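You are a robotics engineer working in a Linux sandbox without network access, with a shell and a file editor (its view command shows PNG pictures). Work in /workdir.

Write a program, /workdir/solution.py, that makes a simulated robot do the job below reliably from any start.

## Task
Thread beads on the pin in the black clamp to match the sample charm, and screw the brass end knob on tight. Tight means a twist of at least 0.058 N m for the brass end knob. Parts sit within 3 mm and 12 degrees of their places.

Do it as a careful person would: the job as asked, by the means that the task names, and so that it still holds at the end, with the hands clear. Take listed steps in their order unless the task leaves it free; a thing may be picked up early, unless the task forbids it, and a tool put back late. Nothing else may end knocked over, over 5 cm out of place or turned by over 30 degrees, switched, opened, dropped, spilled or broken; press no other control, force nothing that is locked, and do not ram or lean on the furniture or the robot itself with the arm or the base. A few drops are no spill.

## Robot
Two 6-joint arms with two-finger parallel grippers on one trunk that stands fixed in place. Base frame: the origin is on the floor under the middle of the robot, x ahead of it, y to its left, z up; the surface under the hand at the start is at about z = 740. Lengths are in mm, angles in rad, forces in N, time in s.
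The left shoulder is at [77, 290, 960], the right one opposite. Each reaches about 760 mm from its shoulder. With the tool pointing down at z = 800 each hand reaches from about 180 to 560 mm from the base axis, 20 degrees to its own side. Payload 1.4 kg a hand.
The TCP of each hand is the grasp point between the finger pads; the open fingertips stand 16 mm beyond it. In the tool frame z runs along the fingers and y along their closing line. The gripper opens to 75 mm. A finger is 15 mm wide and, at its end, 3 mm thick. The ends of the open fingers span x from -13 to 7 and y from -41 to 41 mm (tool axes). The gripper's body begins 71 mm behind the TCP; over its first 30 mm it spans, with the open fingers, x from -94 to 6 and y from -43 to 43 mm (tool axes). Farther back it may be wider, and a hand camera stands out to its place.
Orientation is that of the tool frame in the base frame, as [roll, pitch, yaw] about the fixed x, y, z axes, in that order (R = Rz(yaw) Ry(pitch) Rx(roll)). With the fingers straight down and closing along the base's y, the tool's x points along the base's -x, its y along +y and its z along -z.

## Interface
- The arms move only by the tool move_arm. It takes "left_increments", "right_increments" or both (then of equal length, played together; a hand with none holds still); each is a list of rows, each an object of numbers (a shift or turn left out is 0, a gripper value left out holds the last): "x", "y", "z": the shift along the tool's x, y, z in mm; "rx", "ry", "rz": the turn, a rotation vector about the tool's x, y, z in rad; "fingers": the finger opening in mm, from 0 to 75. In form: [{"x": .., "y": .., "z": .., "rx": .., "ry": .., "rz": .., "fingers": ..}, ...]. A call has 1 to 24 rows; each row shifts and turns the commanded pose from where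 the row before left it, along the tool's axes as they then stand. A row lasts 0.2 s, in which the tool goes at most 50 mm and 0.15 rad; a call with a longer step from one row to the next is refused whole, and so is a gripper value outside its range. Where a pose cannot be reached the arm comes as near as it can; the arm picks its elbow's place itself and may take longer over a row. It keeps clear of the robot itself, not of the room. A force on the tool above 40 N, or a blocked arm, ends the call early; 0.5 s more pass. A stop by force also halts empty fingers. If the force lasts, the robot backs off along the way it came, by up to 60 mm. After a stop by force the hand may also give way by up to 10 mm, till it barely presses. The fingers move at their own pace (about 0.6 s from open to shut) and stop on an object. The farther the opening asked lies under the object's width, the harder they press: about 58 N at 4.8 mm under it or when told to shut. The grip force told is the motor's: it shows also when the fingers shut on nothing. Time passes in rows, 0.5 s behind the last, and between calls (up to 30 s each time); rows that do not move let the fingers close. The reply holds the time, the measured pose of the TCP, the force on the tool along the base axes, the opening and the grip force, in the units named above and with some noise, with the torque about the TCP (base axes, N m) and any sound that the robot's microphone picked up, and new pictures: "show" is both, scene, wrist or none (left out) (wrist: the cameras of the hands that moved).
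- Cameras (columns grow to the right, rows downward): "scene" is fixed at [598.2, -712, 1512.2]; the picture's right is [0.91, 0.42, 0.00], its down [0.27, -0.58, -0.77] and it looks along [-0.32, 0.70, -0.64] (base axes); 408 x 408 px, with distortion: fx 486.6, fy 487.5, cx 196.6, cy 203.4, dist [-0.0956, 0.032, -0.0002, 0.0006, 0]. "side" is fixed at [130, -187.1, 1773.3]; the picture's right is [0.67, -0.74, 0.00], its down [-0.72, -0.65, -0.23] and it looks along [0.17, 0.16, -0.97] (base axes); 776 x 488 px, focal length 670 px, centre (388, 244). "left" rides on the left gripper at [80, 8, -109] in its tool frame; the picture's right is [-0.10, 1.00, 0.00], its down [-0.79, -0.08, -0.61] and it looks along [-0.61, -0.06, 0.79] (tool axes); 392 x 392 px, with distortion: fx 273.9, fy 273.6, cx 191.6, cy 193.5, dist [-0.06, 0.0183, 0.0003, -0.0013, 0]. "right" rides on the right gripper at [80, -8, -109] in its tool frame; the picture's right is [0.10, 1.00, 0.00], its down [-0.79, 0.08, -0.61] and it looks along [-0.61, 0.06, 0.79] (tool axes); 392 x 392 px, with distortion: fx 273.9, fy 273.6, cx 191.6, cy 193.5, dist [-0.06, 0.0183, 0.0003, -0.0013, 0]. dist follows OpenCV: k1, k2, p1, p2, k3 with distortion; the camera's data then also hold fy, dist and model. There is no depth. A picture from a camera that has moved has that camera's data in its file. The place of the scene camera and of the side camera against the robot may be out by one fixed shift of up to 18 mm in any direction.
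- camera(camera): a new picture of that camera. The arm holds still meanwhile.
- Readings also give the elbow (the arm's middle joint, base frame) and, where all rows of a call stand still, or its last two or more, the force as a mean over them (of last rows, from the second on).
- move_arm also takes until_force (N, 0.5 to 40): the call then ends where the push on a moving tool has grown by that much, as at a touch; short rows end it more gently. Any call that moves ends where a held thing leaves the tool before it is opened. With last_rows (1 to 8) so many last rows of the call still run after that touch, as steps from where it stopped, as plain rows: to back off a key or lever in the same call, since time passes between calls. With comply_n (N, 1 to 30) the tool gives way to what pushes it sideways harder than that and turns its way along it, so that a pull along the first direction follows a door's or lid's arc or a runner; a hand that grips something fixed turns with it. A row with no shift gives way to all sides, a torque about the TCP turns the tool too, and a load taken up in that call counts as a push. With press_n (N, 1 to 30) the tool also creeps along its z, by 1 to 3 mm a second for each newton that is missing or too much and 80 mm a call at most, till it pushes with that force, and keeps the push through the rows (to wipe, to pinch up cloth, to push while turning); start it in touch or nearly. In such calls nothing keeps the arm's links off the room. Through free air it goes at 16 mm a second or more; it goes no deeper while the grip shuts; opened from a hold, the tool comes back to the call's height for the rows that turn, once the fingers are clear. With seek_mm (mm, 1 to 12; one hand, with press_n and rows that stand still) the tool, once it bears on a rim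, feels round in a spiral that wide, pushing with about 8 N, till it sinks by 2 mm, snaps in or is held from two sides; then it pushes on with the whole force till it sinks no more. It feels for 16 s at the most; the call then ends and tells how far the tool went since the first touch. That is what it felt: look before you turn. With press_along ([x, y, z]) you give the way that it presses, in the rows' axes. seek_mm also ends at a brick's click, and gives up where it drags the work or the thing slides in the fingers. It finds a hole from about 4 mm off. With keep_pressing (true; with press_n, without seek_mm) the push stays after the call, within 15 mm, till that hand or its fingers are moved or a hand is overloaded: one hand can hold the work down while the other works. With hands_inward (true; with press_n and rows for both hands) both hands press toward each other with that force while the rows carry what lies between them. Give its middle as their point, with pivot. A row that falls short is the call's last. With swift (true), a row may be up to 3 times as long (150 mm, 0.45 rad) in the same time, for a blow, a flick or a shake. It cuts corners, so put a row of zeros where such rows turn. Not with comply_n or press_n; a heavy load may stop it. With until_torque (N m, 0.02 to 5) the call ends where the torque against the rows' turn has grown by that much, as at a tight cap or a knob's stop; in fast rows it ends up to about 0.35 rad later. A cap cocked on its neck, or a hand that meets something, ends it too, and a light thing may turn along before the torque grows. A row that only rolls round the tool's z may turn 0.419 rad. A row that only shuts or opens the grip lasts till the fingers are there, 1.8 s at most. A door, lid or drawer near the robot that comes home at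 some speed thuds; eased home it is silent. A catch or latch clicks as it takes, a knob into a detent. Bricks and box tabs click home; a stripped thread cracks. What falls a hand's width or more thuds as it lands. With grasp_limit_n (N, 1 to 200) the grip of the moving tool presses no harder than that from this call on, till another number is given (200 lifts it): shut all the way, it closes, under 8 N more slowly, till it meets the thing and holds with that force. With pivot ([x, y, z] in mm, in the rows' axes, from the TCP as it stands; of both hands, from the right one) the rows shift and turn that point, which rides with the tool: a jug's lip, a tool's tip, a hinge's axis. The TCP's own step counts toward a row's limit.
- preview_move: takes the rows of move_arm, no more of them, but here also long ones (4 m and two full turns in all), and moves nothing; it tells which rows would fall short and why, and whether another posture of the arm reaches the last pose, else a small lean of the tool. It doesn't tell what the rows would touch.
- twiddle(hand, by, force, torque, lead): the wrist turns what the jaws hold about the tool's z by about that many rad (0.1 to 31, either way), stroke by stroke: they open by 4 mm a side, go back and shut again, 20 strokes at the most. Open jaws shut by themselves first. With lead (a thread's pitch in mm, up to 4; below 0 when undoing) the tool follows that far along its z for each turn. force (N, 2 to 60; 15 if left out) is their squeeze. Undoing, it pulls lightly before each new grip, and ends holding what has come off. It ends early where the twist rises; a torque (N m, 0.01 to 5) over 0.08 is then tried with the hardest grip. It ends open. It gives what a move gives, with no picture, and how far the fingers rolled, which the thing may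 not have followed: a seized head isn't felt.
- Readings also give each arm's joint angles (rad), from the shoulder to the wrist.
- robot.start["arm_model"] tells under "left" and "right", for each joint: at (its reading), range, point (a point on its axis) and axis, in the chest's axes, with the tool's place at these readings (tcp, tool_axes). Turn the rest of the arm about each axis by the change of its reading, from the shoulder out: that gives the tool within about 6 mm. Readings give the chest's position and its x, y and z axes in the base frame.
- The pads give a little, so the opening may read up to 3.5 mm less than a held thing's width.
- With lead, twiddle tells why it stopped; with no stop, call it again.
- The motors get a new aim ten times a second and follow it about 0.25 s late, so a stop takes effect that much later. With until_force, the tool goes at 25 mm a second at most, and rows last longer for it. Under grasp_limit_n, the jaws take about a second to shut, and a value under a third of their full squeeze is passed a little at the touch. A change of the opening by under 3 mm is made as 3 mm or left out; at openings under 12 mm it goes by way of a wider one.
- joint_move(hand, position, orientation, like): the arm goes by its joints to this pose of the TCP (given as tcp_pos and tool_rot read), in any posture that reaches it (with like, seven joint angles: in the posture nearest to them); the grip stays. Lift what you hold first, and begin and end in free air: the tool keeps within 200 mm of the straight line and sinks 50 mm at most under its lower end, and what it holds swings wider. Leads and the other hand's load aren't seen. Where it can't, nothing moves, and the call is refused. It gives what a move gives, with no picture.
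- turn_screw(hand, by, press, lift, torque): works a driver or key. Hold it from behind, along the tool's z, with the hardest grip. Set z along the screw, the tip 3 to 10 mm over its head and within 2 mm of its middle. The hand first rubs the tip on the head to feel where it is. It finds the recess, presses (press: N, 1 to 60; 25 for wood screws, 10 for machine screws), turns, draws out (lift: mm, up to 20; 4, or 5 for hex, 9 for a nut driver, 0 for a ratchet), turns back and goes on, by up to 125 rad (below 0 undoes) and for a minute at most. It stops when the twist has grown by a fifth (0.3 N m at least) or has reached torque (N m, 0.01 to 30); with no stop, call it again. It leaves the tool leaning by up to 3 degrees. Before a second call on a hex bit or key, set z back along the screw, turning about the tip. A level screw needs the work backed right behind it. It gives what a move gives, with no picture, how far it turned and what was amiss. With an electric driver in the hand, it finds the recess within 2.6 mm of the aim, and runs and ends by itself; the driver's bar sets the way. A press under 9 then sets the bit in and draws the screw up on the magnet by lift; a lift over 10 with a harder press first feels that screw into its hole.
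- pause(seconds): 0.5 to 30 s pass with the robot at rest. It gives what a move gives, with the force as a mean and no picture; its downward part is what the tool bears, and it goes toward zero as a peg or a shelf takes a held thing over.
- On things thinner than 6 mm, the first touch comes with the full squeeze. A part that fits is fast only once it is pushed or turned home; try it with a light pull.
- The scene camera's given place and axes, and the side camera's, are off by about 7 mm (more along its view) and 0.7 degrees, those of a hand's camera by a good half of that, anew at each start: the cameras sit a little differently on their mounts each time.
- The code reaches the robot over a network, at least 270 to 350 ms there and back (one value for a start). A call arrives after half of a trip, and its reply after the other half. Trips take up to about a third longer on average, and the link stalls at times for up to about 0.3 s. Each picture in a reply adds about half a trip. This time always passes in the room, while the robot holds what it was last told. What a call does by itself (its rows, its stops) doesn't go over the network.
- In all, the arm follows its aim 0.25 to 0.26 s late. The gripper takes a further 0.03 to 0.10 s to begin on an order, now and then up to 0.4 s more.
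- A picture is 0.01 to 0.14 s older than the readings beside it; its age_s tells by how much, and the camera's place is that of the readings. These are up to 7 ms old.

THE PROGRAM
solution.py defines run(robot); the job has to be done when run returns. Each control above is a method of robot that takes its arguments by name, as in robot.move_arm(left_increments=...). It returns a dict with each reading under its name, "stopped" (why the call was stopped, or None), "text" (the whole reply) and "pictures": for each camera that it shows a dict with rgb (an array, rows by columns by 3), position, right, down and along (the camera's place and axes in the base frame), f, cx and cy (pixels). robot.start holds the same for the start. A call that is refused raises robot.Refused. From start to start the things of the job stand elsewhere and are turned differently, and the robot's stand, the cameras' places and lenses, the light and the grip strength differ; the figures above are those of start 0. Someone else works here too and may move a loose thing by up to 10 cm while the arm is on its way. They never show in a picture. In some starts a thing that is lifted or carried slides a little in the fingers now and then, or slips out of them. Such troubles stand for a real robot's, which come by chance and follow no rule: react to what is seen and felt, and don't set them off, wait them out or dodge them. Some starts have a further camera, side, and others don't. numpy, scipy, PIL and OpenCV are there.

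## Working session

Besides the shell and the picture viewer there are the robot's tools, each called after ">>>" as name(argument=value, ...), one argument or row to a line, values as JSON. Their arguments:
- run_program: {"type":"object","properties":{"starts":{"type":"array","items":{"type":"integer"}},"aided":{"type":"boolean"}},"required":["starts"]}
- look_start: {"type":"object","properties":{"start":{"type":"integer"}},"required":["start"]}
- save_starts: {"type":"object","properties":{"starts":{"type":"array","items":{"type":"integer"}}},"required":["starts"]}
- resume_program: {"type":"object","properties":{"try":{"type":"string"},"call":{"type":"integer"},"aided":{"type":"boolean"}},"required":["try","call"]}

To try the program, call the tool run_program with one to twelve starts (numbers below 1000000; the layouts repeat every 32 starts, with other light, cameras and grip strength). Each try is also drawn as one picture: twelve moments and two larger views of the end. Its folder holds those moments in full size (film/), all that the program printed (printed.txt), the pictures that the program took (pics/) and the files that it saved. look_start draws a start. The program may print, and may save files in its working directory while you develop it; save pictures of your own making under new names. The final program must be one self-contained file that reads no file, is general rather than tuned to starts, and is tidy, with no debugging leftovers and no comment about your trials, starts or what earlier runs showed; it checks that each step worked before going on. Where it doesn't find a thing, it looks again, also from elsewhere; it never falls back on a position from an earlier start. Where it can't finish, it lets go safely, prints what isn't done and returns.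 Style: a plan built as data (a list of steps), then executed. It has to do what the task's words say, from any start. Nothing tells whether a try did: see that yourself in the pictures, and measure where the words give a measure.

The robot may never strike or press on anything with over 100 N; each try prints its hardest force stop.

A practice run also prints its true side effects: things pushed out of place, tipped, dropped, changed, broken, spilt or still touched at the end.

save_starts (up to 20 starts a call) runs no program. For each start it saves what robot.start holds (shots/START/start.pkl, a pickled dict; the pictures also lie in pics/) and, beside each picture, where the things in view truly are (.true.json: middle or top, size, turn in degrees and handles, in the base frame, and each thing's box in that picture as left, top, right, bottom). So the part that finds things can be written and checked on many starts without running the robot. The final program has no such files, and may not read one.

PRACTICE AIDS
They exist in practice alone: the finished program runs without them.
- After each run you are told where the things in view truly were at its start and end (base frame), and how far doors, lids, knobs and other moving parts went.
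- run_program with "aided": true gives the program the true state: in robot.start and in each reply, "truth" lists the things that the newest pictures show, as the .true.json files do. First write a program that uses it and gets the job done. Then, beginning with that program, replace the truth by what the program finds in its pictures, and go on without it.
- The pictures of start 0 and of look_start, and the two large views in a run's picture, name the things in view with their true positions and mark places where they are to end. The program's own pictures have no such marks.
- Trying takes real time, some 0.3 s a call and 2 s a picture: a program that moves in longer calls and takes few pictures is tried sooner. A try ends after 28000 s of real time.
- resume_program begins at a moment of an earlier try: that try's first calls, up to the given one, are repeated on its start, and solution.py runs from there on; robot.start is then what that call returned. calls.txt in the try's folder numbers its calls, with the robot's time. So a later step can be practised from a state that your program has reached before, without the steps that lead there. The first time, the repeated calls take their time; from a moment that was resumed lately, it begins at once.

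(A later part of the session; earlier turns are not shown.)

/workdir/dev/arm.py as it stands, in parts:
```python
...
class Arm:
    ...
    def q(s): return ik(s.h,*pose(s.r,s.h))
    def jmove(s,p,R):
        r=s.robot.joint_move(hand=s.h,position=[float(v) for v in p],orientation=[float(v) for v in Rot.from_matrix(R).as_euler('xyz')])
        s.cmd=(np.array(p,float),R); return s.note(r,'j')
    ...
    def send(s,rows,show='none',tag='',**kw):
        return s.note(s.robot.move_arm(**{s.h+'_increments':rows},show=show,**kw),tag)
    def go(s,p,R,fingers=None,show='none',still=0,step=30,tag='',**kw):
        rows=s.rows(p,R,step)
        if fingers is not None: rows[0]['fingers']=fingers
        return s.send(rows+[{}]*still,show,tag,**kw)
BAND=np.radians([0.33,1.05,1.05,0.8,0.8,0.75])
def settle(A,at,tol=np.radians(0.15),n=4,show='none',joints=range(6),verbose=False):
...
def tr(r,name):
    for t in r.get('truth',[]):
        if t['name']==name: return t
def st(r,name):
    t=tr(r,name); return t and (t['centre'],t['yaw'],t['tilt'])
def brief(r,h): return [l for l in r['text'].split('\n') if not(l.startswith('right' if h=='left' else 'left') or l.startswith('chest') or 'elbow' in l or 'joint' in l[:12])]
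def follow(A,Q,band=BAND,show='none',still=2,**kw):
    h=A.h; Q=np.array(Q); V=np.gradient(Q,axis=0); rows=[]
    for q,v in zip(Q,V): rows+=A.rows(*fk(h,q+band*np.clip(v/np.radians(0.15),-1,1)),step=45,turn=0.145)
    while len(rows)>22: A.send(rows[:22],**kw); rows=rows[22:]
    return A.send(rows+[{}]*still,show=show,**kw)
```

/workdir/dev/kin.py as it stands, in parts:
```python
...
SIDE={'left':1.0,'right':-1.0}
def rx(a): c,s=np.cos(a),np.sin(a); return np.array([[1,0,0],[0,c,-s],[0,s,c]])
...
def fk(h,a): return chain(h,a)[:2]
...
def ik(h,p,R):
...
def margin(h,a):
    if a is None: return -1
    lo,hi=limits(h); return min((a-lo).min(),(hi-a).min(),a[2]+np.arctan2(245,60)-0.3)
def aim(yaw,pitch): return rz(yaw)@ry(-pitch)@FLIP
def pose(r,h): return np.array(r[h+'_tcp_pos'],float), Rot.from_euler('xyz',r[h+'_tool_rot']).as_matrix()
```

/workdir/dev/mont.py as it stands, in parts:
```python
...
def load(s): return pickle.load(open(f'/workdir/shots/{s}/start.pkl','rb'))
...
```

```bash
cd /workdir; cat runs/009_start0/printed.txt | cut -c1-200
```

```text
[-42.05  45.61 -33.66 -10.46  -0.11   7.64]
   -12.5 [-0.37  1.    1.96 -1.87  0.12 -0.92] [358.0, 22.7, 913.4] [5.78, -4.42, 9.59] [0.01, 0.0, 0.12] ([361.0, 23.0, 904.0], -112.0, 2) []
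   -25.0 [-0.6   1.02  1.9  -2.13  0.06 -0.87] [360.0, 23.5, 913.1] [5.47, -4.64, 9.69] [-0.02, 0.01, 0.06] ([362.0, 24.0, 904.0], -124.0, 2) []
   -37.5 [-0.49  1.19  1.6  -1.9  -0.26 -1.16] [360.3, 23.2, 912.9] [4.87, -4.51, 9.34] [-0.01, 0.05, 0.05] ([361.0, 23.0, 904.0], -137.0, 2) []
   -50.0 [-0.4   1.15  1.66 -1.7  -0.57 -0.75] [361.6, 22.6, 912.9] [4.67, -4.39, 9.51] [-0.04, 0.06, 0.02] ([362.0, 23.0, 904.0], -150.0, 2) []
  open ([365.0, 20.0, 904.0], -150.0, 0)
back [-4.69 -1.46 -0.8 ] ([365.0, 20.0, 904.0], -150.0, 0)
  grip 15.9 22.2 ([363.0, 23.0, 904.0], -149.0, 1) ([364.0, 21.0, 826.0], -90.0, 1)
   25.0 [-0.14  1.55  0.72  0.28  0.2  -1.51] [357.0, 20.4, 911.7] [-4.68, 4.66, 1.16] [-0.06, -0.12, 0.07] ([364.0, 21.0, 904.0], -172.0, 0) []
   0.0 [-0.27  2.25 -0.53  0.83  0.23 -1.41] [355.7, 22.8, 911.5] [-4.19, 4.59, 1.42] [-0.04, -0.09, 0.08] ([362.0, 22.0, 904.0], 164.0, 1) []
   -25.0 [-0.41  1.8   0.23 -0.63 -0.15 -1.35] [359.6, 22.3, 911.1] [0.68, 0.03, 3.16] [0.07, 0.02, 0.03] ([363.0, 21.0, 904.0], 139.0, 1) []
   -50.0 [-0.34  1.09  1.28 -1.3  -0.52 -1.03] [361.0, 22.2, 910.8] [4.56, -4.31, 8.45] [-0.04, 0.04, 0.1] ([362.0, 22.0, 904.0], 115.0, 1) []
  open ([365.0, 20.0, 904.0], 115.0, 0)
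back [-1.89 -1.86 -1.6 ] ([365.0, 20.0, 904.0], 115.0, 0)
  grip 16.3 22.2 ([364.0, 22.0, 904.0], 115.0, 1) ([365.0, 21.0, 826.0], -90.0, 1)
   25.0 [-0.26  2.05 -0.23  1.18  0.26 -0.99] [357.6, 21.2, 910.9] [-4.93, 4.18, 1.65] [-0.08, -0.12, 0.06] ([363.0, 22.0, 904.0], 91.0, 1) []
   0.0 [-0.23  2.52 -1.11  1.54  0.17 -1.11] [356.3, 22.4, 910.6] [-2.74, 3.26, 1.77] [-0.06, 0.01, 0.07] ([361.0, 22.0, 904.0], 67.0, 2) []
   -25.0 [-0.31  1.99 -0.22 -0.21 -0.3  -1.27] [359.5, 22.1, 910.4] [-1.7, 2.84, 1.75] [-0.03, 0.01, 0.09] ([362.0, 22.0, 904.0], 42.0, 2) []
   -50.0 [-0.23  0.85  1.49 -1.19 -0.53 -1.14] [361.2, 20.8, 909.9] [4.41, -4.73, 8.15] [-0.02, 0.02, 0.08] ([362.0, 22.0, 904.0], 18.0, 2) []
  open ([365.0, 20.0, 904.0], 18.0, 0)
back [-3.19 -1.06 -2.9 ] ([365.0, 20.0, 904.0], 18.0, 0)
  grip 16.3 22.2 ([364.0, 23.0, 904.0], 18.0, 1) ([364.0, 21.0, 826.0], -90.0, 1)
   25.0 [-0.13  1.98 -0.34  1.02 -0.07 -1.36] [356.6, 21.7, 910.0] [-5.05, 4.46, 0.53] [-0.1, -0.13, 0.03] ([363.0, 23.0, 904.0], -6.0, 1) []
   0.0 [-0.29  2.21 -0.87  1.13  0.06 -1.15] [356.1, 23.6, 909.7] [-4.26, 5.07, 0.67] [-0.04, -0.04, 0.07] ([361.0, 23.0, 904.0], -31.0, 2) []
   -25.0 [-0.41  1.87 -0.28 -0.22 -0.23 -1.05] [359.7, 22.9, 909.4] [-0.49, 1.35, 1.57] [0.06, -0.01, 0.05] ([362.0, 23.0, 904.0], -56.0, 2) []
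   -50.0 [-0.33  0.72  1.43 -1.15 -0.43 -0.81] [361.6, 21.3, 908.7] [5.14, -4.29, 7.19] [-0.04, 0.06, 0.05] ([362.0, 22.0, 904.0], -81.0, 1) []
  open ([365.0, 20.0, 904.0], -81.0, 0)
back [-2.59  1.34 -3.8 ] ([365.0, 20.0, 904.0], -81.0, 0)
  grip 16.3 21.6 ([363.0, 24.0, 904.0], -81.0, 2) ([364.0, 22.0, 826.0], -90.0, 2)
   25.0 [-0.2   2.15 -1.03  1.15  0.29 -1.05] [354.6, 23.0, 908.7] [-4.49, 4.57, 0.82] [-0.07, -0.06, 0.06] ([361.0, 24.0, 904.0], -108.0, 2) []
   0.0 [-0.34  2.31 -1.34  1.44  0.06 -1.1 ] [355.9, 24.3, 908.5] [-4.83, 5.16, 0.22] [-0.07, -0.08, 0.09] ([361.0, 24.0, 904.0], -134.0, 2) []
   -25.0 [-0.19  1.7  -0.32 -0.35 -0.56 -1.05] [358.7, 23.0, 908.3] [-1.14, 2.32, 0.85] [0.02, 0.03, 0.04] ([361.0, 23.0, 904.0], -160.0, 2) []
   -50.0 [-0.3   0.77  1.09 -0.85 -0.8  -1.19] [361.8, 22.0, 907.7] [4.59, -5.0, 7.42] [-0.03, 0.01, 0.06] ([362.0, 22.0, 903.0], 175.0, 1) []
  open ([365.0, 20.0, 904.0], 175.0, 0)
back [-3.19  0.64 -1.2 ] ([365.0, 20.0, 904.0], 175.0, 0)
  grip 15.9 21.1 ([363.0, 24.0, 904.0], 175.0, 2) ([364.0, 22.0, 826.0], -90.0, 2)
   25.0 [-0.31  2.81 -1.47  1.43  0.33 -1.06] [354.9, 23.6, 911.3] [-4.31, 4.05, 1.62] [-0.08, -0.09, 0.06] ([362.0, 24.0, 904.0], 151.0, 2) []
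   0.0 [-0.26  2.66 -1.29  1.19 -0.07 -1.13] [355.4, 24.5, 911.2] [-4.49, 5.09, 1.02] [-0.07, -0.06, 0.08] ([361.0, 24.0, 904.0], 126.0, 2) []
   -25.0 [-0.35  2.1  -0.37 -0.39 -0.36 -0.94] [359.1, 23.5, 910.8] [-1.38, 2.74, 1.09] [0.01, 0.06, 0.02] ([362.0, 23.0, 904.0], 102.0, 2) []
   -50.0 [-0.25  1.49  0.49 -0.73 -0.76 -0.78] [360.8, 22.7, 910.3] [4.78, -4.71, 7.74] [0.0, 0.06, 0.09] ([361.0, 23.0, 903.0], 77.0, 2) []
  open ([365.0, 20.0, 903.0], 77.0, 0)
back [-5.39  0.54 -5.6 ] ([365.0, 20.0, 903.0], 77.0, 0)
  grip 15.9 22.0 ([363.0, 25.0, 904.0], 77.0, 2) ([364.0, 22.0, 826.0], -90.0, 2)
   25.0 [-0.19  1.97 -1.22  1.16  0.24 -1.05] [353.9, 23.7, 906.8] [-4.73, 4.61, 0.54] [-0.05, -0.03, 0.05] ([362.0, 24.0, 904.0], 53.0, 2) []
   0.0 [-0.25  2.23 -1.72  1.34 -0.15 -0.91] [354.4, 25.8, 906.7] [-5.07, 5.52, 0.03] [-0.08, -0.04, 0.05] ([361.0, 24.0, 903.0], 29.0, 2) []
   -25.0 [-0.3   1.59 -0.61 -0.33 -0.65 -1.17] [358.4, 24.6, 906.5] [-0.21, 1.59, 0.51] [0.03, -0.02, 0.03] ([362.0, 23.0, 904.0], 4.0, 2) []
   -50.0 [-0.12  0.96  0.18 -0.5  -1.   -0.86] [360.0, 23.1, 905.5] [4.72, -3.24, 5.61] [0.04, 0.02, 0.04] ([361.0, 22.0, 903.0], -19.0, 2) []
  open ([365.0, 20.0, 903.0], -19.0, 0)
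back [-2.09 -0.66 -2.2 ] ([365.0, 20.0, 903.0], -19.0, 0)
  grip 16.3 21.6 ([363.0, 24.0, 903.0], -19.0, 2) ([364.0, 22.0, 826.0], -90.0, 2)
   25.0 [-0.1   2.42 -1.24  1.53  0.03 -1.04] [355.3, 22.5, 909.4] [-4.48, 4.18, 0.62] [-0.02, -0.09, 0.05] ([361.0, 24.0, 903.0], -44.0, 2) []
   0.0 [-0.28  2.82 -1.99  2.1  -0.01 -1.17] [356.0, 23.8, 909.0] [-4.11, 5.17, 0.35] [-0.05, -0.06, 0.05] ([360.0, 24.0, 903.0], -68.0, 2) []
   -25.0 [-0.28  2.08 -0.74  0.14 -0.44 -1.07] [359.3, 22.8, 908.9] [-1.86, 3.01, 0.67] [0.03, 0.02, 0.08] ([361.0, 23.0, 903.0], -93.0, 2) []
   -50.0 [-0.25  1.21  0.58 -0.52 -0.6  -0.84] [361.1, 21.6, 908.5] [4.78, -4.74, 7.18] [-0.05, -0.02, 0.01] ([361.0, 23.0, 903.0], -118.0, 2) []
  open ([365.0, 20.0, 903.0], -118.0, 0)
back [-3.29 -0.96 -2.  ] ([365.0, 20.0, 903.0], -118.0, 0)
  grip 16.3 21.9 ([363.0, 23.0, 903.0], -118.0, 1) ([364.0, 21.0, 826.0], -90.0, 1)
   25.0 [ 0.01  2.66 -1.29  1.29 -0.07 -1.43] [354.1, 22.5, 910.9] [-4.07, 4.36, 0.71] [-0.07, -0.05, 0.05] ([361.0, 24.0, 903.0], -142.0, 2) []
   0.0 [-0.16  2.72 -1.55  1.49 -0.26 -1.11] [355.4, 24.3, 910.4] [-4.35, 5.47, 0.93] [-0.06, -0.09, 0.07] ([361.0, 24.0, 903.0], -168.0, 2) []
   -25.0 [-0.33  2.05 -0.46 -0.24 -0.65 -1.02] [359.7, 23.8, 910.1] [-1.42, 2.8, 1.13] [0.0, 0.01, 0.05] ([362.0, 24.0, 903.0], 167.0, 2) []
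   -50.0 [-0.05  1.37  0.5  -0.63 -0.92 -0.98] [360.2, 21.7, 909.5] [5.23, -4.78, 7.72] [-0.01, 0.05, 0.07] ([361.0, 22.0, 903.0], 142.0, 2) []
  open ([365.0, 20.0, 903.0], 142.0, 0)
```

```bash
cd /workdir; cat > dev/t5.py <<'E'
import sys; sys.path.insert(0,'/workdir/dev')
from arm import *
L=pickle.load(open(sys.argv[1],'rb'))
for tag,h,cmd,r in L:
    k=tr(r,'brass end knob'); p=tr(r,'charm pin')
    if r.get('pictures'): print(r['t'],r[h+'_tcp_pos'],r[h+'_width'],k and (k['centre'],k['yaw'],k['foot_top_z']),p and (p['centre'],p['yaw'],p['foot_top_z'],p['tilt']), [l for l in r['text'].split('\n') if 'sound' in l or 'hear' in l])
print(L[-1][3]['text']); print(L[-1][3]['truth'])
E
python dev/t5.py runs/008_start0/log.pkl | cut -c1-220
```

```text
84.2 [361.2, 20.4, 914.3] 33.7 ([365.0, 20.0, 904.0], -99.0, [896.0, 913.0]) ([365.0, 20.0, 826.0], -90.0, [752.0, 900.0], 0) []
93.7 [359.8, 18.8, 911.1] 33.7 ([365.0, 20.0, 904.0], -99.0, [896.0, 913.0]) ([365.0, 20.0, 826.0], -90.0, [752.0, 900.0], 0) []
96.6 [359.7, 18.9, 911.2] 15.9 ([365.0, 21.0, 904.0], -99.0, [896.0, 913.0]) ([365.0, 20.0, 826.0], -90.0, [752.0, 900.0], 0) []
98.9 [361.6, 19.3, 914.5] 15.9 ([368.0, 20.0, 908.0], -122.0, [899.0, 917.0]) ([366.0, 20.0, 830.0], -90.0, [756.0, 904.0], 1) []
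101.3 [360.9, 19.0, 914.6] 15.9 ([365.0, 19.0, 908.0], -147.0, [900.0, 917.0]) ([365.0, 19.0, 830.0], -91.0, [756.0, 904.0], 1) []
103.7 [360.9, 19.5, 912.9] 15.9 ([363.0, 19.0, 906.0], -171.0, [897.0, 915.0]) ([364.0, 20.0, 828.0], -90.0, [754.0, 902.0], 1) []
106.0 [361.9, 20.4, 910.9] 15.9 ([362.0, 20.0, 904.0], 164.0, [895.0, 913.0]) ([364.0, 20.0, 826.0], -90.0, [752.0, 900.0], 1) []
108.4 [361.5, 20.7, 910.5] 34.0 ([365.0, 20.0, 904.0], 164.0, [896.0, 913.0]) ([365.0, 20.0, 826.0], -90.0, [752.0, 900.0], 0) []
118.0 [359.1, 20.5, 913.1] 34.0 ([365.0, 20.0, 904.0], 164.0, [896.0, 913.0]) ([365.0, 20.0, 826.0], -90.0, [752.0, 900.0], 0) []
120.4 [359.1, 20.7, 913.1] 16.6 ([363.0, 23.0, 904.0], 164.0, [895.0, 913.0]) ([364.0, 21.0, 826.0], -90.0, [752.0, 900.0], 1) []
122.7 [360.8, 20.6, 914.7] 16.3 ([366.0, 22.0, 906.0], 141.0, [897.0, 914.0]) ([365.0, 21.0, 828.0], -91.0, [754.0, 902.0], 1) []
125.0 [360.3, 20.3, 914.8] 16.3 ([364.0, 21.0, 906.0], 116.0, [897.0, 915.0]) ([365.0, 20.0, 828.0], -91.0, [754.0, 902.0], 0) []
127.4 [361.3, 18.6, 915.1] 16.3 ([363.0, 19.0, 906.0], 91.0, [897.0, 915.0]) ([364.0, 20.0, 828.0], -90.0, [754.0, 902.0], 1) []
129.7 [361.8, 20.0, 913.0] 16.3 ([362.0, 21.0, 904.0], 67.0, [895.0, 913.0]) ([364.0, 21.0, 826.0], -90.0, [752.0, 900.0], 1) []
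132.1 [362.0, 20.3, 912.7] 34.4 ([365.0, 20.0, 904.0], 67.0, [895.0, 912.0]) ([365.0, 20.0, 826.0], -90.0, [752.0, 900.0], 0) []
141.9 [357.8, 19.2, 912.0] 34.4 ([365.0, 20.0, 904.0], 67.0, [895.0, 912.0]) ([365.0, 20.0, 826.0], -90.0, [752.0, 900.0], 0) []
144.2 [357.8, 19.4, 912.0] 16.6 ([364.0, 22.0, 904.0], 67.0, [895.0, 913.0]) ([364.0, 21.0, 826.0], -90.0, [752.0, 900.0], 1) []
146.6 [361.1, 18.8, 915.4] 16.6 ([368.0, 20.0, 908.0], 44.0, [899.0, 916.0]) ([366.0, 20.0, 830.0], -90.0, [756.0, 904.0], 1) []
148.9 [359.7, 19.5, 915.3] 16.6 ([365.0, 19.0, 908.0], 19.0, [899.0, 916.0]) ([365.0, 19.0, 830.0], -91.0, [756.0, 904.0], 1) []
151.3 [360.1, 19.5, 914.3] 16.6 ([363.0, 18.0, 906.0], -5.0, [897.0, 915.0]) ([364.0, 19.0, 828.0], -90.0, [754.0, 902.0], 1) []
153.7 [361.2, 20.7, 911.7] 16.6 ([361.0, 20.0, 904.0], -29.0, [895.0, 913.0]) ([363.0, 20.0, 826.0], -90.0, [752.0, 900.0], 1) []
156.1 [360.9, 21.2, 911.5] 33.7 ([365.0, 20.0, 904.0], -29.0, [895.0, 912.0]) ([365.0, 20.0, 826.0], -90.0, [752.0, 900.0], 0) []
165.8 [358.3, 18.8, 910.7] 33.7 ([365.0, 20.0, 904.0], -29.0, [895.0, 912.0]) ([365.0, 20.0, 826.0], -90.0, [752.0, 900.0], 0) []
168.7 [358.1, 18.9, 910.7] 16.6 ([364.0, 22.0, 904.0], -29.0, [895.0, 913.0]) ([365.0, 21.0, 826.0], -90.0, [752.0, 900.0], 1) []
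171.1 [360.1, 19.0, 915.3] 16.6 ([366.0, 20.0, 909.0], -53.0, [900.0, 918.0]) ([365.0, 20.0, 831.0], -91.0, [757.0, 905.0], 0) []
173.4 [359.5, 18.9, 915.6] 16.6 ([364.0, 19.0, 909.0], -78.0, [901.0, 918.0]) ([364.0, 19.0, 831.0], -91.0, [757.0, 905.0], 1) []
175.8 [360.2, 20.7, 912.6] 16.6 ([362.0, 21.0, 906.0], -103.0, [897.0, 914.0]) ([364.0, 20.0, 828.0], -90.0, [754.0, 902.0], 1) []
178.1 [362.0, 21.2, 910.7] 16.6 ([362.0, 21.0, 904.0], -128.0, [896.0, 913.0]) ([364.0, 21.0, 827.0], -90.0, [753.0, 901.0], 1) []
180.5 [361.8, 21.6, 910.3] 34.4 ([365.0, 20.0, 904.0], -128.0, [895.0, 912.0]) ([365.0, 20.0, 826.0], -90.0, [752.0, 900.0], 0) []
190.2 [359.1, 18.7, 913.1] 34.4 ([365.0, 20.0, 904.0], -128.0, [895.0, 912.0]) ([365.0, 20.0, 826.0], -90.0, [752.0, 900.0], 0) []
193.1 [359.2, 18.4, 913.2] 16.3 ([364.0, 22.0, 904.0], -128.0, [895.0, 912.0]) ([365.0, 21.0, 826.0], -90.0, [752.0, 900.0], 1) []
195.4 [359.5, 20.0, 914.9] 16.3 ([365.0, 21.0, 906.0], -153.0, [898.0, 915.0]) ([365.0, 21.0, 828.0], -91.0, [754.0, 902.0], 0) []
197.8 [358.8, 19.4, 915.1] 16.3 ([363.0, 20.0, 906.0], -177.0, [898.0, 915.0]) ([364.0, 20.0, 829.0], -90.0, [755.0, 903.0], 1) []
200.1 [360.9, 18.1, 916.3] 16.3 ([363.0, 18.0, 907.0], 158.0, [898.0, 916.0]) ([364.0, 19.0, 830.0], -90.0, [755.0, 904.0], 1) []
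202.5 [361.2, 20.0, 913.6] 16.3 ([361.0, 21.0, 905.0], 133.0, [896.0, 913.0]) ([363.0, 20.0, 827.0], -90.0, [753.0, 901.0], 2) []
204.8 [360.7, 20.9, 913.2] 34.4 ([365.0, 20.0, 904.0], 132.0, [895.0, 912.0]) ([365.0, 20.0, 826.0], -90.0, [752.0, 900.0], 0) []
214.3 [358.3, 19.1, 912.0] 34.4 ([365.0, 20.0, 904.0], 132.0, [895.0, 912.0]) ([365.0, 20.0, 826.0], -90.0, [752.0, 900.0], 0) []
216.7 [358.0, 19.1, 911.9] 15.9 ([364.0, 22.0, 904.0], 132.0, [895.0, 912.0]) ([364.0, 21.0, 826.0], -90.0, [752.0, 900.0], 1) []
219.0 [359.6, 20.2, 915.5] 15.9 ([365.0, 22.0, 907.0], 108.0, [899.0, 916.0]) ([365.0, 21.0, 830.0], -91.0, [756.0, 904.0], 1) []
221.4 [360.2, 20.3, 915.5] 15.9 ([365.0, 20.0, 908.0], 83.0, [899.0, 916.0]) ([365.0, 20.0, 830.0], -91.0, [756.0, 904.0], 0) []
223.7 [361.7, 20.3, 911.7] 15.9 ([364.0, 20.0, 903.0], 58.0, [895.0, 912.0]) ([364.0, 20.0, 826.0], -91.0, [752.0, 900.0], 1) []
226.6 [361.8, 20.6, 911.5] 15.9 ([362.0, 20.0, 903.0], 32.0, [895.0, 912.0]) ([364.0, 20.0, 826.0], -90.0, [752.0, 900.0], 1) []
228.9 [361.7, 20.9, 911.1] 33.7 ([366.0, 20.0, 903.0], 32.0, [895.0, 912.0]) ([365.0, 20.0, 826.0], -90.0, [752.0, 900.0], 0) []
238.6 [355.7, 19.9, 910.3] 33.7 ([365.0, 20.0, 903.0], 32.0, [895.0, 912.0]) ([365.0, 20.0, 826.0], -90.0, [752.0, 900.0], 0) []
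240.9 [355.5, 20.0, 910.4] 16.3 ([363.0, 24.0, 904.0], 32.0, [895.0, 912.0]) ([364.0, 22.0, 826.0], -90.0, [752.0, 900.0], 2) []
243.3 [359.2, 18.7, 915.9] 15.9 ([367.0, 20.0, 910.0], 10.0, [901.0, 918.0]) ([366.0, 20.0, 832.0], -91.0, [758.0, 906.0], 1) []
245.6 [358.7, 18.8, 915.8] 15.9 ([364.0, 18.0, 910.0], -15.0, [901.0, 918.0]) ([365.0, 19.0, 832.0], -91.0, [758.0, 906.0], 1) []
247.9 [359.2, 19.6, 912.1] 15.9 ([362.0, 18.0, 905.0], -39.0, [897.0, 914.0]) ([364.0, 19.0, 828.0], -90.0, [754.0, 902.0], 1) []
250.3 [361.5, 20.3, 910.1] 15.9 ([362.0, 19.0, 903.0], -64.0, [895.0, 912.0]) ([364.0, 19.0, 826.0], -90.0, [752.0, 900.0], 1) []
252.6 [361.0, 20.7, 909.7] 34.0 ([365.0, 20.0, 903.0], -65.0, [895.0, 912.0]) ([365.0, 20.0, 826.0], -90.0, [752.0, 900.0], 0) []
262.2 [356.8, 20.7, 911.6] 34.0 ([365.0, 20.0, 903.0], -65.0, [895.0, 912.0]) ([365.0, 20.0, 826.0], -90.0, [752.0, 900.0], 0) []
264.1 [356.9, 20.6, 911.7] 16.3 ([363.0, 24.0, 903.0], -64.0, [895.0, 912.0]) ([364.0, 22.0, 826.0], -90.0, [752.0, 900.0], 2) []
266.5 [358.9, 21.0, 916.1] 15.9 ([365.0, 22.0, 908.0], -87.0, [899.0, 917.0]) ([365.0, 21.0, 831.0], -91.0, [757.0, 905.0], 1) []
268.9 [359.3, 20.3, 916.0] 15.9 ([364.0, 20.0, 908.0], -112.0, [900.0, 917.0]) ([364.0, 20.0, 831.0], -91.0, [757.0, 905.0], 0) []
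271.3 [359.4, 20.7, 914.1] 15.9 ([362.0, 20.0, 906.0], -136.0, [897.0, 915.0]) ([363.0, 20.0, 829.0], -90.0, [755.0, 903.0], 1) []
273.6 [361.5, 20.3, 912.7] 15.9 ([362.0, 20.0, 905.0], -160.0, [896.0, 913.0]) ([364.0, 20.0, 828.0], -90.0, [754.0, 902.0], 1) []
276.0 [360.0, 21.9, 912.8] 33.7 ([365.0, 20.0, 903.0], -160.0, [895.0, 912.0]) ([365.0, 20.0, 826.0], -90.0, [752.0, 900.0], 0) []
285.8 [356.3, 23.4, 909.0] 33.7 ([365.0, 20.0, 903.0], -160.0, [895.0, 912.0]) ([365.0, 20.0, 826.0], -90.0, [752.0, 900.0], 0) []
287.2 [356.0, 23.1, 909.0] 16.3 ([363.0, 26.0, 903.0], -160.0, [894.0, 912.0]) ([364.0, 23.0, 826.0], -90.0, [752.0, 901.0], 3) []
289.5 [358.0, 21.8, 915.8] 16.3 ([365.0, 23.0, 911.0], 176.0, [902.0, 919.0]) ([365.0, 22.0, 833.0], -91.0, [759.0, 908.0], 1) []
291.9 [360.2, 21.9, 916.2] 15.9 ([366.0, 21.0, 911.0], 151.0, [902.0, 920.0]) ([365.0, 21.0, 834.0], -91.0, [760.0, 908.0], 1) []
294.2 [361.2, 20.2, 913.1] 15.9 ([364.0, 19.0, 908.0], 125.0, [899.0, 916.0]) ([365.0, 20.0, 830.0], -91.0, [756.0, 904.0], 0) []
296.6 [363.0, 19.5, 908.8] 15.9 ([364.0, 19.0, 903.0], 101.0, [894.0, 912.0]) ([365.0, 19.0, 826.0], -91.0, [752.0, 900.0], 1) []
298.9 [361.7, 21.3, 908.5] 34.0 ([365.0, 20.0, 903.0], 101.0, [894.0, 911.0]) ([365.0, 20.0, 826.0], -91.0, [752.0, 900.0], 0) []
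t: 298.9
left_tcp_pos: [361.7, 21.3, 908.5]
left_tool_rot: [3.139, -0.025, 1.67]
left_force: [-2.2, 4.0, -2.0]
left_mean force: [-2.45, 3.31, -1.78]
left_wrist_torque: [-0.03, -0.07, 0.01]
left_width: 34.0
left_grasp_force: 0.1
left_joint angles: [0.819, 0.733, 0.0, 1.11, 1.316, 1.588, -0.654]
left_elbow: [194.9, 156.0, 1156.0]
right_tcp_pos: [270.4, -453.0, 998.9]
right_tool_rot: [-3.128, -0.01, 3.133]
right_force: [0.8, -0.1, 0.2]
right_mean force: [-0.15, 0.03, -0.3]
right_wrist_torque: [-0.01, 0.04, -0.01]
right_width: 75.1
right_grasp_force: 0.0
right_joint angles: [-0.532, 0.098, 0.0, 1.649, 1.396, 1.588, -0.524]
right_elbow: [99.0, -323.2, 1223.0]
left joints allow a turn about the tool's z of: [1.396, -2.793]
chest position: [-0.0, -0.0, 960.1]
chest axes: [[1.0, 0.0, 0.0], [0.0, 1.0, 0.0], [0.0, 0.0, 1.0]]
[{'name': 'red round bead', 'centre': [217.0, 83.0, 749.0], 'size': [22.0, 22.0, 19.0], 'yaw': -153.0, 'tilt': 0, 'foot_top_z': [740.0, 759.0]}, {'name': 'cream cube bead', 'centre': [498.0, -46.0, 748.0], 'size': [16.0,
```

```bash
cd /workdir; tail -3 runs/009_start0/calls.txt; cat > solution.py <<'E'
import sys; sys.path.insert(0,'/workdir/dev')
from arm import *
def run(robot):
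    LOG=[]; K='brass end knob'; h='left'
    A=Arm(robot,h,LOG); A.cmd=pickle.load(open('/workdir/runs/009_start0/log.pkl','rb'))[-1][2]
    try:
        c=np.array([0,0,10.]); C=np.array([360.5,20.5,902.0])
        def P(y):
            R=aim(-0.6+np.radians(y),0); return ik(h,C-R@c,R)
        def stroke(y0,y1,bias):
            for y in np.linspace(y0,y1,5)[1:]:
                Q=np.array([P(v) for v in np.linspace(y-(y1-y0)/4,y,5)])
                band=BAND*[1,0,0,1,1,1]
                Q[:,1]+=np.radians(bias); Q[:,2]+=np.radians(bias*0.5)
                r=follow(A,Q,band=band,show='wrist')
                print('  ',y,np.degrees(ik(h,*A.cmd)-A.q()),r['left_tcp_pos'],r['left_wrist_torque'],st(r,K),tr(r,K)['foot_top_z'],st(r,'charm pin'),brief(r,h)[8:])
        cur=-50
        for i in range(8):
            follow(A,[P(y) for y in np.linspace(cur,50,15)]); settle(A,P(50),tol=np.radians(.25),n=3,show='wrist')
            print('back',pose(A.r,h)[0]-fk(h,P(50))[0],st(A.r,K))
            r=A.send([{'fingers':0}],show='wrist',grasp_limit_n=[10,10,10,10,15,25,40,200][i]); print('  grip',r['left_width'],r['left_grasp_force'],st(r,K),st(r,'charm pin'))
            stroke(50,-50,1.5)
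            A.go(*fk(h,A.q()),still=1); r=A.send([{'fingers':34}],show='wrist'); print('  open',st(r,K)); cur=-50
    finally: pickle.dump(LOG,open('log.pkl','wb'))
E
```

```text
155 280.7 s move_arm
156 282.0 s move_arm
157 283.2 s move_arm
```

>>> resume_program(
  try="009_start0",
  call=157,
  aided=true,
)

```text
start 0: the program ran to its end; ended at 476 s after 96 calls; force stops 0; side effects: none; picture: runs/010_start0/film.png
truly, at the start (base frame, mm): red round bead middle [217.0, 83.0, 749.0], turned -153.0 degrees; cream cube bead middle [498.0, -46.0, 748.0], turned 33.0 degrees; teal barrel bead middle [538.0, -77.0, 751.0], turned -58.0 degrees; yellow round bead middle [575.0, 92.0, 749.0], turned 38.0 degrees; blue cube bead middle [305.0, 41.0, 748.0], turned -146.0 degrees; cream round bead middle [180.0, -127.0, 749.0], turned 121.0 degrees; brass end knob middle [435.0, 24.0, 748.0], turned -98.0 degrees; charm pin middle [365.0, 20.0, 826.0], turned -90.0 degrees; teal round bead middle [335.0, 161.0, 757.0], turned -90.0 degrees; red cube bead middle [287.0, 161.0, 756.0], turned -90.0 degrees; pale bead board middle [335.0, 185.0, 747.0], turned -90.0 degrees; short bearing block middle [395.0, -532.0, 766.0], turned -90.0 degrees; bearing cap middle [395.0, -442.0, 754.0], turned -90.0 degrees; bearing cap middle [395.0, -487.0, 754.0], turned -90.0 degrees; short bearing block middle [395.0, -577.0, 766.0], turned -90.0 degrees; sample charm middle [496.0, 92.0, 825.0], turned -57.0 degrees
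truly, at the end (base frame, mm): red round bead middle [217.0, 83.0, 749.0], turned -153.0 degrees; cream cube bead middle [498.0, -46.0, 748.0], turned 33.0 degrees; teal barrel bead middle [538.0, -77.0, 751.0], turned -58.0 degrees; yellow round bead middle [575.0, 92.0, 749.0], turned 38.0 degrees; blue cube bead middle [305.0, 41.0, 748.0], turned -146.0 degrees; cream round bead middle [180.0, -127.0, 749.0], turned 121.0 degrees; brass end knob middle [365.0, 20.0, 902.0], turned 82.0 degrees; charm pin middle [365.0, 20.0, 826.0], turned -90.0 degrees; sample charm middle [496.0, 92.0, 825.0], turned -57.0 degrees; teal round bead middle [335.0, 161.0, 757.0], turned -90.0 degrees; blue barrel bead middle [335.0, -121.0, 759.0], turned -90.0 degrees; red cube bead middle [287.0, 161.0, 756.0], turned -90.0 degrees; pale bead board middle [335.0, 185.0, 747.0], turned -90.0 degrees; dark bead board middle [335.0, -145.0, 747.0], turned -90.0 degrees; short bearing block middle [395.0, -532.0, 766.0], turned -90.0 degrees; bearing cap middle [395.0, -442.0, 754.0], turned -90.0 degrees
0], 23.0, 3) ([364.0, 23.0, 826.0], -90.0, 3)
   25.0 [-0.08  2.01 -1.64  1.09 -0.1  -0.77] [352.8, 25.0, 906.4] [-0.09, -0.07, 0.05] ([362.0, 26.0, 903.0], -1.0, 2) [894.0, 912.0] ([364.0, 23.0, 826.0], -90.0, 3) []
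   0.0 [-0.2   2.2  -1.99  1.18 -0.27 -0.84] [353.4, 26.7, 906.6] [-0.02, -0.08, 0.07] ([361.0, 25.0, 903.0], -26.0, 2) [894.0, 912.0] ([363.0, 22.0, 826.0], -90.0, 2) []
   -25.0 [-0.23  1.68 -1.18 -0.51 -0.77 -0.95] [356.6, 26.3, 906.2] [0.0, -0.01, 0.04] ([361.0, 23.0, 903.0], -50.0, 2) [894.0, 911.0] ([363.0, 22.0, 826.0], -90.0, 2) []
   -50.0 [-0.21  0.87  0.05 -0.72 -1.01 -0.65] [359.9, 24.3, 905.6] [0.0, 0.03, 0.04] ([361.0, 22.0, 902.0], -74.0, 2) [893.0, 911.0] ([363.0, 21.0, 826.0], -90.0, 2) []
  open ([365.0, 20.0, 902.0], -74.0, 0)
back [-4.8  2.9 -3. ] ([367.0, 20.0, 902.0], -74.0, 1)
  grip 16.3 37.5 ([364.0, 27.0, 902.0], -74.0, 3) ([365.0, 23.0, 826.0], -90.0, 3)
   25.0 [-0.04  2.64 -2.3   1.61 -0.06 -0.92] [352.4, 24.7, 907.8] [-0.06, -0.1, 0.05] ([362.0, 25.0, 902.0], -100.0, 2) [893.0, 911.0] ([364.0, 22.0, 826.0], -90.0, 2) []
   0.0 [-0.34  2.75 -2.59  1.67 -0.04 -0.71] [353.6, 27.0, 907.7] [-0.09, -0.11, 0.07] ([362.0, 25.0, 902.0], -125.0, 2) [893.0, 911.0] ([364.0, 22.0, 826.0], -90.0, 2) []
   -25.0 [-0.23  1.96 -1.31 -0.25 -0.73 -0.55] [357.3, 25.8, 907.4] [0.04, 0.01, 0.1] ([362.0, 23.0, 902.0], -150.0, 2) [894.0, 911.0] ([364.0, 21.0, 826.0], -90.0, 2) []
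   -50.0 [-0.14  1.16 -0.11 -0.41 -1.39 -0.83] [360.8, 24.0, 906.9] [-0.01, -0.05, 0.08] ([362.0, 21.0, 902.0], -175.0, 1) [893.0, 911.0] ([364.0, 20.0, 826.0], -90.0, 1) []
  open ([365.0, 20.0, 902.0], -175.0, 0)
back [-4.9  1.  -2.2] ([367.0, 20.0, 902.0], -175.0, 1)
  grip 15.5 57.9 ([365.0, 26.0, 902.0], -176.0, 2) ([365.0, 23.0, 826.0], -90.0, 2)
   25.0 [-0.17  2.7  -2.04  1.76 -0.06 -0.91] [354.4, 24.2, 909.0] [-0.07, -0.1, 0.1] ([365.0, 25.0, 902.0], 160.0, 2) [893.0, 911.0] ([365.0, 22.0, 826.0], -91.0, 2) []
   0.0 [-0.09  2.62 -2.06  1.48 -0.19 -0.73] [353.7, 25.1, 908.9] [-0.06, -0.09, 0.07] ([362.0, 23.0, 902.0], 133.0, 2) [893.0, 911.0] ([364.0, 21.0, 826.0], -90.0, 2) []
   -25.0 [-0.25  2.04 -1.12 -0.28 -0.55 -0.58] [357.6, 25.0, 908.6] [0.01, -0.06, 0.1] ([362.0, 22.0, 902.0], 108.0, 1) [893.0, 911.0] ([364.0, 21.0, 826.0], -90.0, 1) []
   -50.0 [-0.09  0.76  0.84 -1.02 -1.3  -0.48] [361.5, 22.7, 908.1] [-0.12, -0.05, 0.06] ([363.0, 19.0, 902.0], 82.0, 1) [893.0, 910.0] ([364.0, 20.0, 826.0], -90.0, 1) []
  open ([365.0, 20.0, 902.0], 82.0, 0)
```

```bash
cd /workdir; cat runs/010_start0/printed.txt | cut -c1-220
```

```text
back [-0.9 -0.5 -0.9] ([365.0, 20.0, 903.0], 142.0, 0)
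  grip 16.3 14.3 ([363.0, 24.0, 903.0], 142.0, 2) ([364.0, 22.0, 826.0], -90.0, 2)
   25.0 [-0.22  2.46 -1.83  1.74  0.1  -1.15] [354.8, 23.5, 908.3] [-0.09, -0.06, 0.06] ([361.0, 25.0, 903.0], 117.0, 2) [894.0, 912.0] ([363.0, 22.0, 826.0], -90.0, 3) []
   0.0 [-0.19  2.3  -1.66  1.55 -0.32 -1.26] [355.5, 24.4, 908.1] [-0.06, -0.02, 0.09] ([360.0, 24.0, 903.0], 91.0, 3) [894.0, 912.0] ([363.0, 22.0, 826.0], -90.0, 3) []
   -25.0 [-0.24  1.67 -0.59 -0.16 -0.47 -1.05] [358.8, 22.9, 907.9] [0.02, -0.02, 0.06] ([361.0, 23.0, 903.0], 66.0, 2) [894.0, 912.0] ([363.0, 22.0, 826.0], -90.0, 2) []
   -50.0 [-0.01  0.65  0.87 -0.83 -0.99 -0.97] [360.6, 21.0, 907.2] [-0.01, 0.07, 0.01] ([361.0, 22.0, 903.0], 40.0, 2) [894.0, 912.0] ([363.0, 21.0, 826.0], -90.0, 2) []
  open ([365.0, 20.0, 903.0], 40.0, 0)
back [-6.3  0.  -3.8] ([365.0, 20.0, 903.0], 40.0, 0)
  grip 16.3 6.0 ([363.0, 25.0, 903.0], 40.0, 2) ([364.0, 22.0, 826.0], -90.0, 2)
   25.0 [ 0.08  1.96 -1.33  0.86 -0.05 -0.87] [352.2, 23.8, 907.4] [-0.07, -0.1, 0.1] ([361.0, 24.0, 903.0], 15.0, 2) [894.0, 912.0] ([363.0, 22.0, 826.0], -90.0, 2) []
   0.0 [-0.27  2.   -1.45  0.88 -0.05 -0.66] [354.0, 26.1, 907.4] [-0.02, -0.04, 0.09] ([362.0, 24.0, 903.0], -10.0, 2) [894.0, 912.0] ([363.0, 22.0, 826.0], -90.0, 2) []
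   -25.0 [-0.27  1.55 -0.64 -0.68 -0.53 -0.91] [357.4, 25.0, 907.3] [0.05, -0.02, 0.08] ([362.0, 22.0, 903.0], -35.0, 2) [894.0, 912.0] ([363.0, 21.0, 826.0], -90.0, 2) []
   -50.0 [-0.06  0.57  0.75 -1.24 -1.03 -0.69] [359.6, 23.1, 906.5] [-0.01, 0.07, 0.06] ([361.0, 20.0, 903.0], -61.0, 2) [894.0, 911.0] ([363.0, 20.0, 826.0], -90.0, 2) []
  open ([365.0, 20.0, 903.0], -61.0, 0)
back [-2.   0.3 -2.7] ([365.0, 20.0, 903.0], -61.0, 0)
  grip 16.3 12.0 ([363.0, 25.0, 903.0], -61.0, 2) ([364.0, 22.0, 826.0], -90.0, 2)
   25.0 [-0.09  2.69 -2.3   2.13 -0.12 -1.16] [354.4, 23.5, 907.7] [-0.09, -0.06, 0.05] ([360.0, 24.0, 903.0], -83.0, 3) [894.0, 912.0] ([363.0, 22.0, 826.0], -90.0, 3) []
   0.0 [-0.13  2.4  -1.98  1.81 -0.09 -0.91] [354.8, 24.0, 907.4] [-0.09, -0.06, 0.05] ([359.0, 24.0, 903.0], -107.0, 3) [894.0, 912.0] ([362.0, 22.0, 826.0], -90.0, 3) []
   -25.0 [-0.17  1.97 -1.18  0.11 -0.36 -1.07] [357.4, 23.1, 907.5] [0.02, 0.02, 0.07] ([360.0, 23.0, 903.0], -130.0, 3) [894.0, 912.0] ([363.0, 22.0, 826.0], -90.0, 2) []
   -50.0 [-0.14  0.73  0.63 -0.81 -0.81 -0.83] [360.4, 22.0, 906.7] [-0.04, 0.05, 0.05] ([361.0, 23.0, 902.0], -155.0, 2) [894.0, 911.0] ([363.0, 21.0, 826.0], -90.0, 2) []
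  open ([365.0, 20.0, 903.0], -155.0, 0)
back [-5.4  3.3 -4.1] ([365.0, 20.0, 903.0], -155.0, 0)
  grip 16.6 8.8 ([362.0, 28.0, 903.0], -155.0, 3) ([364.0, 24.0, 826.0], -90.0, 3)
   25.0 [-0.06  2.24 -2.01  1.38 -0.06 -0.84] [352.5, 24.9, 906.4] [-0.06, -0.09, 0.09] ([362.0, 25.0, 903.0], -173.0, 3) [894.0, 912.0] ([363.0, 22.0, 826.0], -90.0, 3) []
   0.0 [-0.12  2.29 -2.15  1.37 -0.28 -0.93] [353.1, 26.1, 906.4] [-0.07, -0.04, 0.09] ([361.0, 24.0, 903.0], 164.0, 2) [894.0, 912.0] ([363.0, 22.0, 826.0], -90.0, 2) []
   -25.0 [-0.17  1.81 -1.32 -0.15 -0.51 -0.78] [356.6, 24.8, 906.2] [0.04, 0.04, 0.1] ([361.0, 22.0, 903.0], 140.0, 2) [894.0, 912.0] ([363.0, 21.0, 826.0], -90.0, 2) []
   -50.0 [-0.07  0.66  0.32 -0.84 -1.12 -0.91] [359.6, 23.4, 905.3] [-0.03, -0.01, 0.06] ([361.0, 21.0, 902.0], 115.0, 2) [893.0, 911.0] ([363.0, 20.0, 826.0], -90.0, 2) []
  open ([365.0, 20.0, 902.0], 115.0, 0)
back [-3.7  0.4 -2.6] ([365.0, 20.0, 902.0], 115.0, 0)
  grip 16.6 13.7 ([363.0, 24.0, 903.0], 115.0, 2) ([364.0, 22.0, 826.0], -90.0, 2)
   25.0 [-0.07  2.31 -1.52  1.32 -0.01 -0.95] [353.9, 23.5, 908.7] [-0.08, -0.06, 0.08] ([361.0, 24.0, 903.0], 91.0, 2) [894.0, 912.0] ([363.0, 22.0, 826.0], -90.0, 2) []
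   0.0 [-0.34  2.67 -2.26  1.72  0.03 -0.54] [354.7, 25.9, 908.3] [-0.05, -0.02, 0.06] ([360.0, 25.0, 902.0], 67.0, 3) [893.0, 912.0] ([363.0, 22.0, 826.0], -90.0, 3) []
   -25.0 [-0.22  1.83 -0.85 -0.35 -0.49 -0.73] [357.7, 24.2, 908.2] [0.0, 0.01, 0.06] ([361.0, 23.0, 903.0], 43.0, 2) [894.0, 911.0] ([363.0, 22.0, 826.0], -90.0, 2) []
   -50.0 [-0.16  0.89  0.5  -0.83 -0.81 -0.59] [360.3, 22.5, 907.3] [0.03, -0.03, 0.05] ([361.0, 22.0, 902.0], 23.0, 2) [893.0, 911.0] ([363.0, 21.0, 826.0], -90.0, 2) []
  open ([365.0, 20.0, 902.0], 22.0, 0)
back [-6.4  2.6 -3.9] ([365.0, 20.0, 902.0], 22.0, 0)
  grip 16.3 20.7 ([362.0, 28.0, 903.0], 23.0, 3) ([364.0, 23.0, 826.0], -90.0, 3)
   25.0 [-0.08  2.01 -1.64  1.09 -0.1  -0.77] [352.8, 25.0, 906.4] [-0.09, -0.07, 0.05] ([362.0, 26.0, 903.0], -1.0, 2) [894.0, 912.0] ([364.0, 23.0, 826.0], -90.0, 3) []
   0.0 [-0.2   2.2  -1.99  1.18 -0.27 -0.84] [353.4, 26.7, 906.6] [-0.02, -0.08, 0.07] ([361.0, 25.0, 903.0], -26.0, 2) [894.0, 912.0] ([363.0, 22.0, 826.0], -90.0, 2) []
   -25.0 [-0.23  1.68 -1.18 -0.51 -0.77 -0.95] [356.6, 26.3, 906.2] [0.0, -0.01, 0.04] ([361.0, 23.0, 903.0], -50.0, 2) [894.0, 911.0] ([363.0, 22.0, 826.0], -90.0, 2) []
   -50.0 [-0.21  0.87  0.05 -0.72 -1.01 -0.65] [359.9, 24.3, 905.6] [0.0, 0.03, 0.04] ([361.0, 22.0, 902.0], -74.0, 2) [893.0, 911.0] ([363.0, 21.0, 826.0], -90.0, 2) []
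  open ([365.0, 20.0, 902.0], -74.0, 0)
back [-4.8  2.9 -3. ] ([367.0, 20.0, 902.0], -74.0, 1)
  grip 16.3 37.5 ([364.0, 27.0, 902.0], -74.0, 3) ([365.0, 23.0, 826.0], -90.0, 3)
   25.0 [-0.04  2.64 -2.3   1.61 -0.06 -0.92] [352.4, 24.7, 907.8] [-0.06, -0.1, 0.05] ([362.0, 25.0, 902.0], -100.0, 2) [893.0, 911.0] ([364.0, 22.0, 826.0], -90.0, 2) []
   0.0 [-0.34  2.75 -2.59  1.67 -0.04 -0.71] [353.6, 27.0, 907.7] [-0.09, -0.11, 0.07] ([362.0, 25.0, 902.0], -125.0, 2) [893.0, 911.0] ([364.0, 22.0, 826.0], -90.0, 2) []
   -25.0 [-0.23  1.96 -1.31 -0.25 -0.73 -0.55] [357.3, 25.8, 907.4] [0.04, 0.01, 0.1] ([362.0, 23.0, 902.0], -150.0, 2) [894.0, 911.0] ([364.0, 21.0, 826.0], -90.0, 2) []
   -50.0 [-0.14  1.16 -0.11 -0.41 -1.39 -0.83] [360.8, 24.0, 906.9] [-0.01, -0.05, 0.08] ([362.0, 21.0, 902.0], -175.0, 1) [893.0, 911.0] ([364.0, 20.0, 826.0], -90.0, 1) []
  open ([365.0, 20.0, 902.0], -175.0, 0)
back [-4.9  1.  -2.2] ([367.0, 20.0, 902.0], -175.0, 1)
  grip 15.5 57.9 ([365.0, 26.0, 902.0], -176.0, 2) ([365.0, 23.0, 826.0], -90.0, 2)
   25.0 [-0.17  2.7  -2.04  1.76 -0.06 -0.91] [354.4, 24.2, 909.0] [-0.07, -0.1, 0.1] ([365.0, 25.0, 902.0], 160.0, 2) [893.0, 911.0] ([365.0, 22.0, 826.0], -91.0, 2) []
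   0.0 [-0.09  2.62 -2.06  1.48 -0.19 -0.73] [353.7, 25.1, 908.9] [-0.06, -0.09, 0.07] ([362.0, 23.0, 902.0], 133.0, 2) [893.0, 911.0] ([364.0, 21.0, 826.0], -90.0, 2) []
   -25.0 [-0.25  2.04 -1.12 -0.28 -0.55 -0.58] [357.6, 25.0, 908.6] [0.01, -0.06, 0.1] ([362.0, 22.0, 902.0], 108.0, 1) [893.0, 911.0] ([364.0, 21.0, 826.0], -90.0, 1) []
   -50.0 [-0.09  0.76  0.84 -1.02 -1.3  -0.48] [361.5, 22.7, 908.1] [-0.12, -0.05, 0.06] ([363.0, 19.0, 902.0], 82.0, 1) [893.0, 910.0] ([364.0, 20.0, 826.0], -90.0, 1) []
  open ([365.0, 20.0, 902.0], 82.0, 0)
```

```bash
cd /workdir; cat > solution.py <<'E'
import sys; sys.path.insert(0,'/workdir/dev')
from arm import *
def run(robot):
    LOG=[]; rng=np.random.default_rng(1)
    arms={h:Arm(robot,h,LOG) for h in ('left','right')}
    park={h:fk(h,np.radians([10*SIDE[h],-20,0,10,0,0])) for h in arms}
    try:
        for h,A in arms.items():
            p,R=pose(robot.start,h)
            if p[2]<980: A.jmove([p[0],p[1],1000],R)
            A.jmove(*park[h]); print(park[h][0])
        for h,A in arms.items():
            n=0
            while n<30:
                p=np.array([rng.uniform(220,520),SIDE[h]*rng.uniform(-60,330),rng.uniform(955,1030)])
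                tgt=np.array([rng.uniform(380,480),rng.uniform(-60,100),745.])
                d=tgt-p; yaw=np.arctan2(d[1],d[0]+120)+rng.uniform(-.3,.3)
                R=aim(yaw,np.radians(rng.uniform(-25,20)))@rx(rng.uniform(-.25,.25))
                a=ik(h,p,R)
                if margin(h,a)<0.08: continue
                c=p+R@[80,0,-109]; v=tgt-c; v/=np.linalg.norm(v)
                if v@(R@[-0.42,0,0.9])<0.93: continue
                a0=ik(h,*A.cmd)
                if min(fk(h,a0+(a-a0)*t)[0][2] for t in np.linspace(0,1,9))<950: continue
                rows=A.rows(p,R,step=40)
                while len(rows)>20: A.send(rows[:20]); rows=rows[20:]
                A.send(rows+[{}]*2,show='wrist',tag='pose'); n+=1
                if n%5==0:
                    for s in (1,-1):
                        rows=A.rows(*fk(h,a+s*np.radians(3)),step=20,turn=0.05)+A.rows(*fk(h,a-s*BAND),step=20,turn=0.05)
                        A.send(rows+[{}]*2,show='wrist',tag='dir%d'%s)
            a=ik(h,*park[h]); rows=A.rows(*park[h],step=40)
            while len(rows)>20: A.send(rows[:20]); rows=rows[20:]
            A.send(rows)
    finally: pickle.dump(LOG,open('log.pkl','wb'))
E
python -c "
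import sys; sys.path.insert(0,'dev')
from kin import *
for h in SIDE:
  a=np.radians([10*SIDE[h],-20,0,10,0,0]); print(fk(h,a),margin(h,a))
"
```

```text
(array([ 195.71269455,  323.92980967, 1103.96552138]), array([[-0.96984631, -0.17364818,  0.17101007],
       [-0.17101007,  0.98480775,  0.03015369],
       [-0.17364818,  0.        , -0.98480775]])) -0.20932925199432947
(array([ 195.71269455, -323.92980967, 1103.96552138]), array([[-0.96984631,  0.17364818,  0.17101007],
       [ 0.17101007,  0.98480775, -0.03015369],
       [-0.17364818,  0.        , -0.98480775]])) -0.20932925199432947
```

```bash
cd /workdir; sed -i 's/10\*SIDE\[h\],-20,0,10,0,0/10*SIDE[h],-15,15,-15,0,0/' solution.py
python -c "
import sys; sys.path.insert(0,'dev')
from kin import *
for h in SIDE:
  a=np.radians([10*SIDE[h],-15,15,-15,0,0]); print(fk(h,a),margin(h,a))
"
```

```text
(array([ 273.07817792,  337.57143177, 1031.5044041 ]), array([[-0.95125124, -0.17364818,  0.254887  ],
       [-0.16773126,  0.98480775,  0.04494346],
       [-0.25881905,  0.        , -0.96592583]])) 0.22700306100425288
(array([ 273.07817792, -337.57143177, 1031.5044041 ]), array([[-0.95125124,  0.17364818,  0.254887  ],
       [ 0.16773126,  0.98480775, -0.04494346],
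       [-0.25881905,  0.        , -0.96592583]])) 0.22700306100425288
```

>>> run_program(
  starts=[0,1,3,5],
  aided=true,
)

```text
start 0: the simulator could not run this start; take another

start 1: the simulator could not run this start; take another

start 3: the simulator could not run this start; take another

start 5: the simulator could not run this start; take another
```

```bash
cd /workdir; ls runs; ls -la --time-style=full-iso runs/011*/log.pkl runs/011*/solution.py
```

```text
003_start0
004_start1
004_start9
005_start0
006_start0
007_start0
008_start0
009_start0
010_start0
011_start0
011_start1
011_start3
011_start5
-rw-r--r-- 1 agent agent 1795 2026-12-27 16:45:43.504332268 +0000 runs/011_start0/solution.py
-rw-r--r-- 1 agent agent 1795 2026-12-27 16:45:41.165782905 +0000 runs/011_start1/solution.py
-rw-r--r-- 1 agent agent 1795 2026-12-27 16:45:43.392310897 +0000 runs/011_start3/solution.py
-rw-r--r-- 1 agent agent 1795 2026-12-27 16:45:43.175465032 +0000 runs/011_start5/solution.pyls: cannot access 'runs/011*/log.pkl': No such file or directory
```

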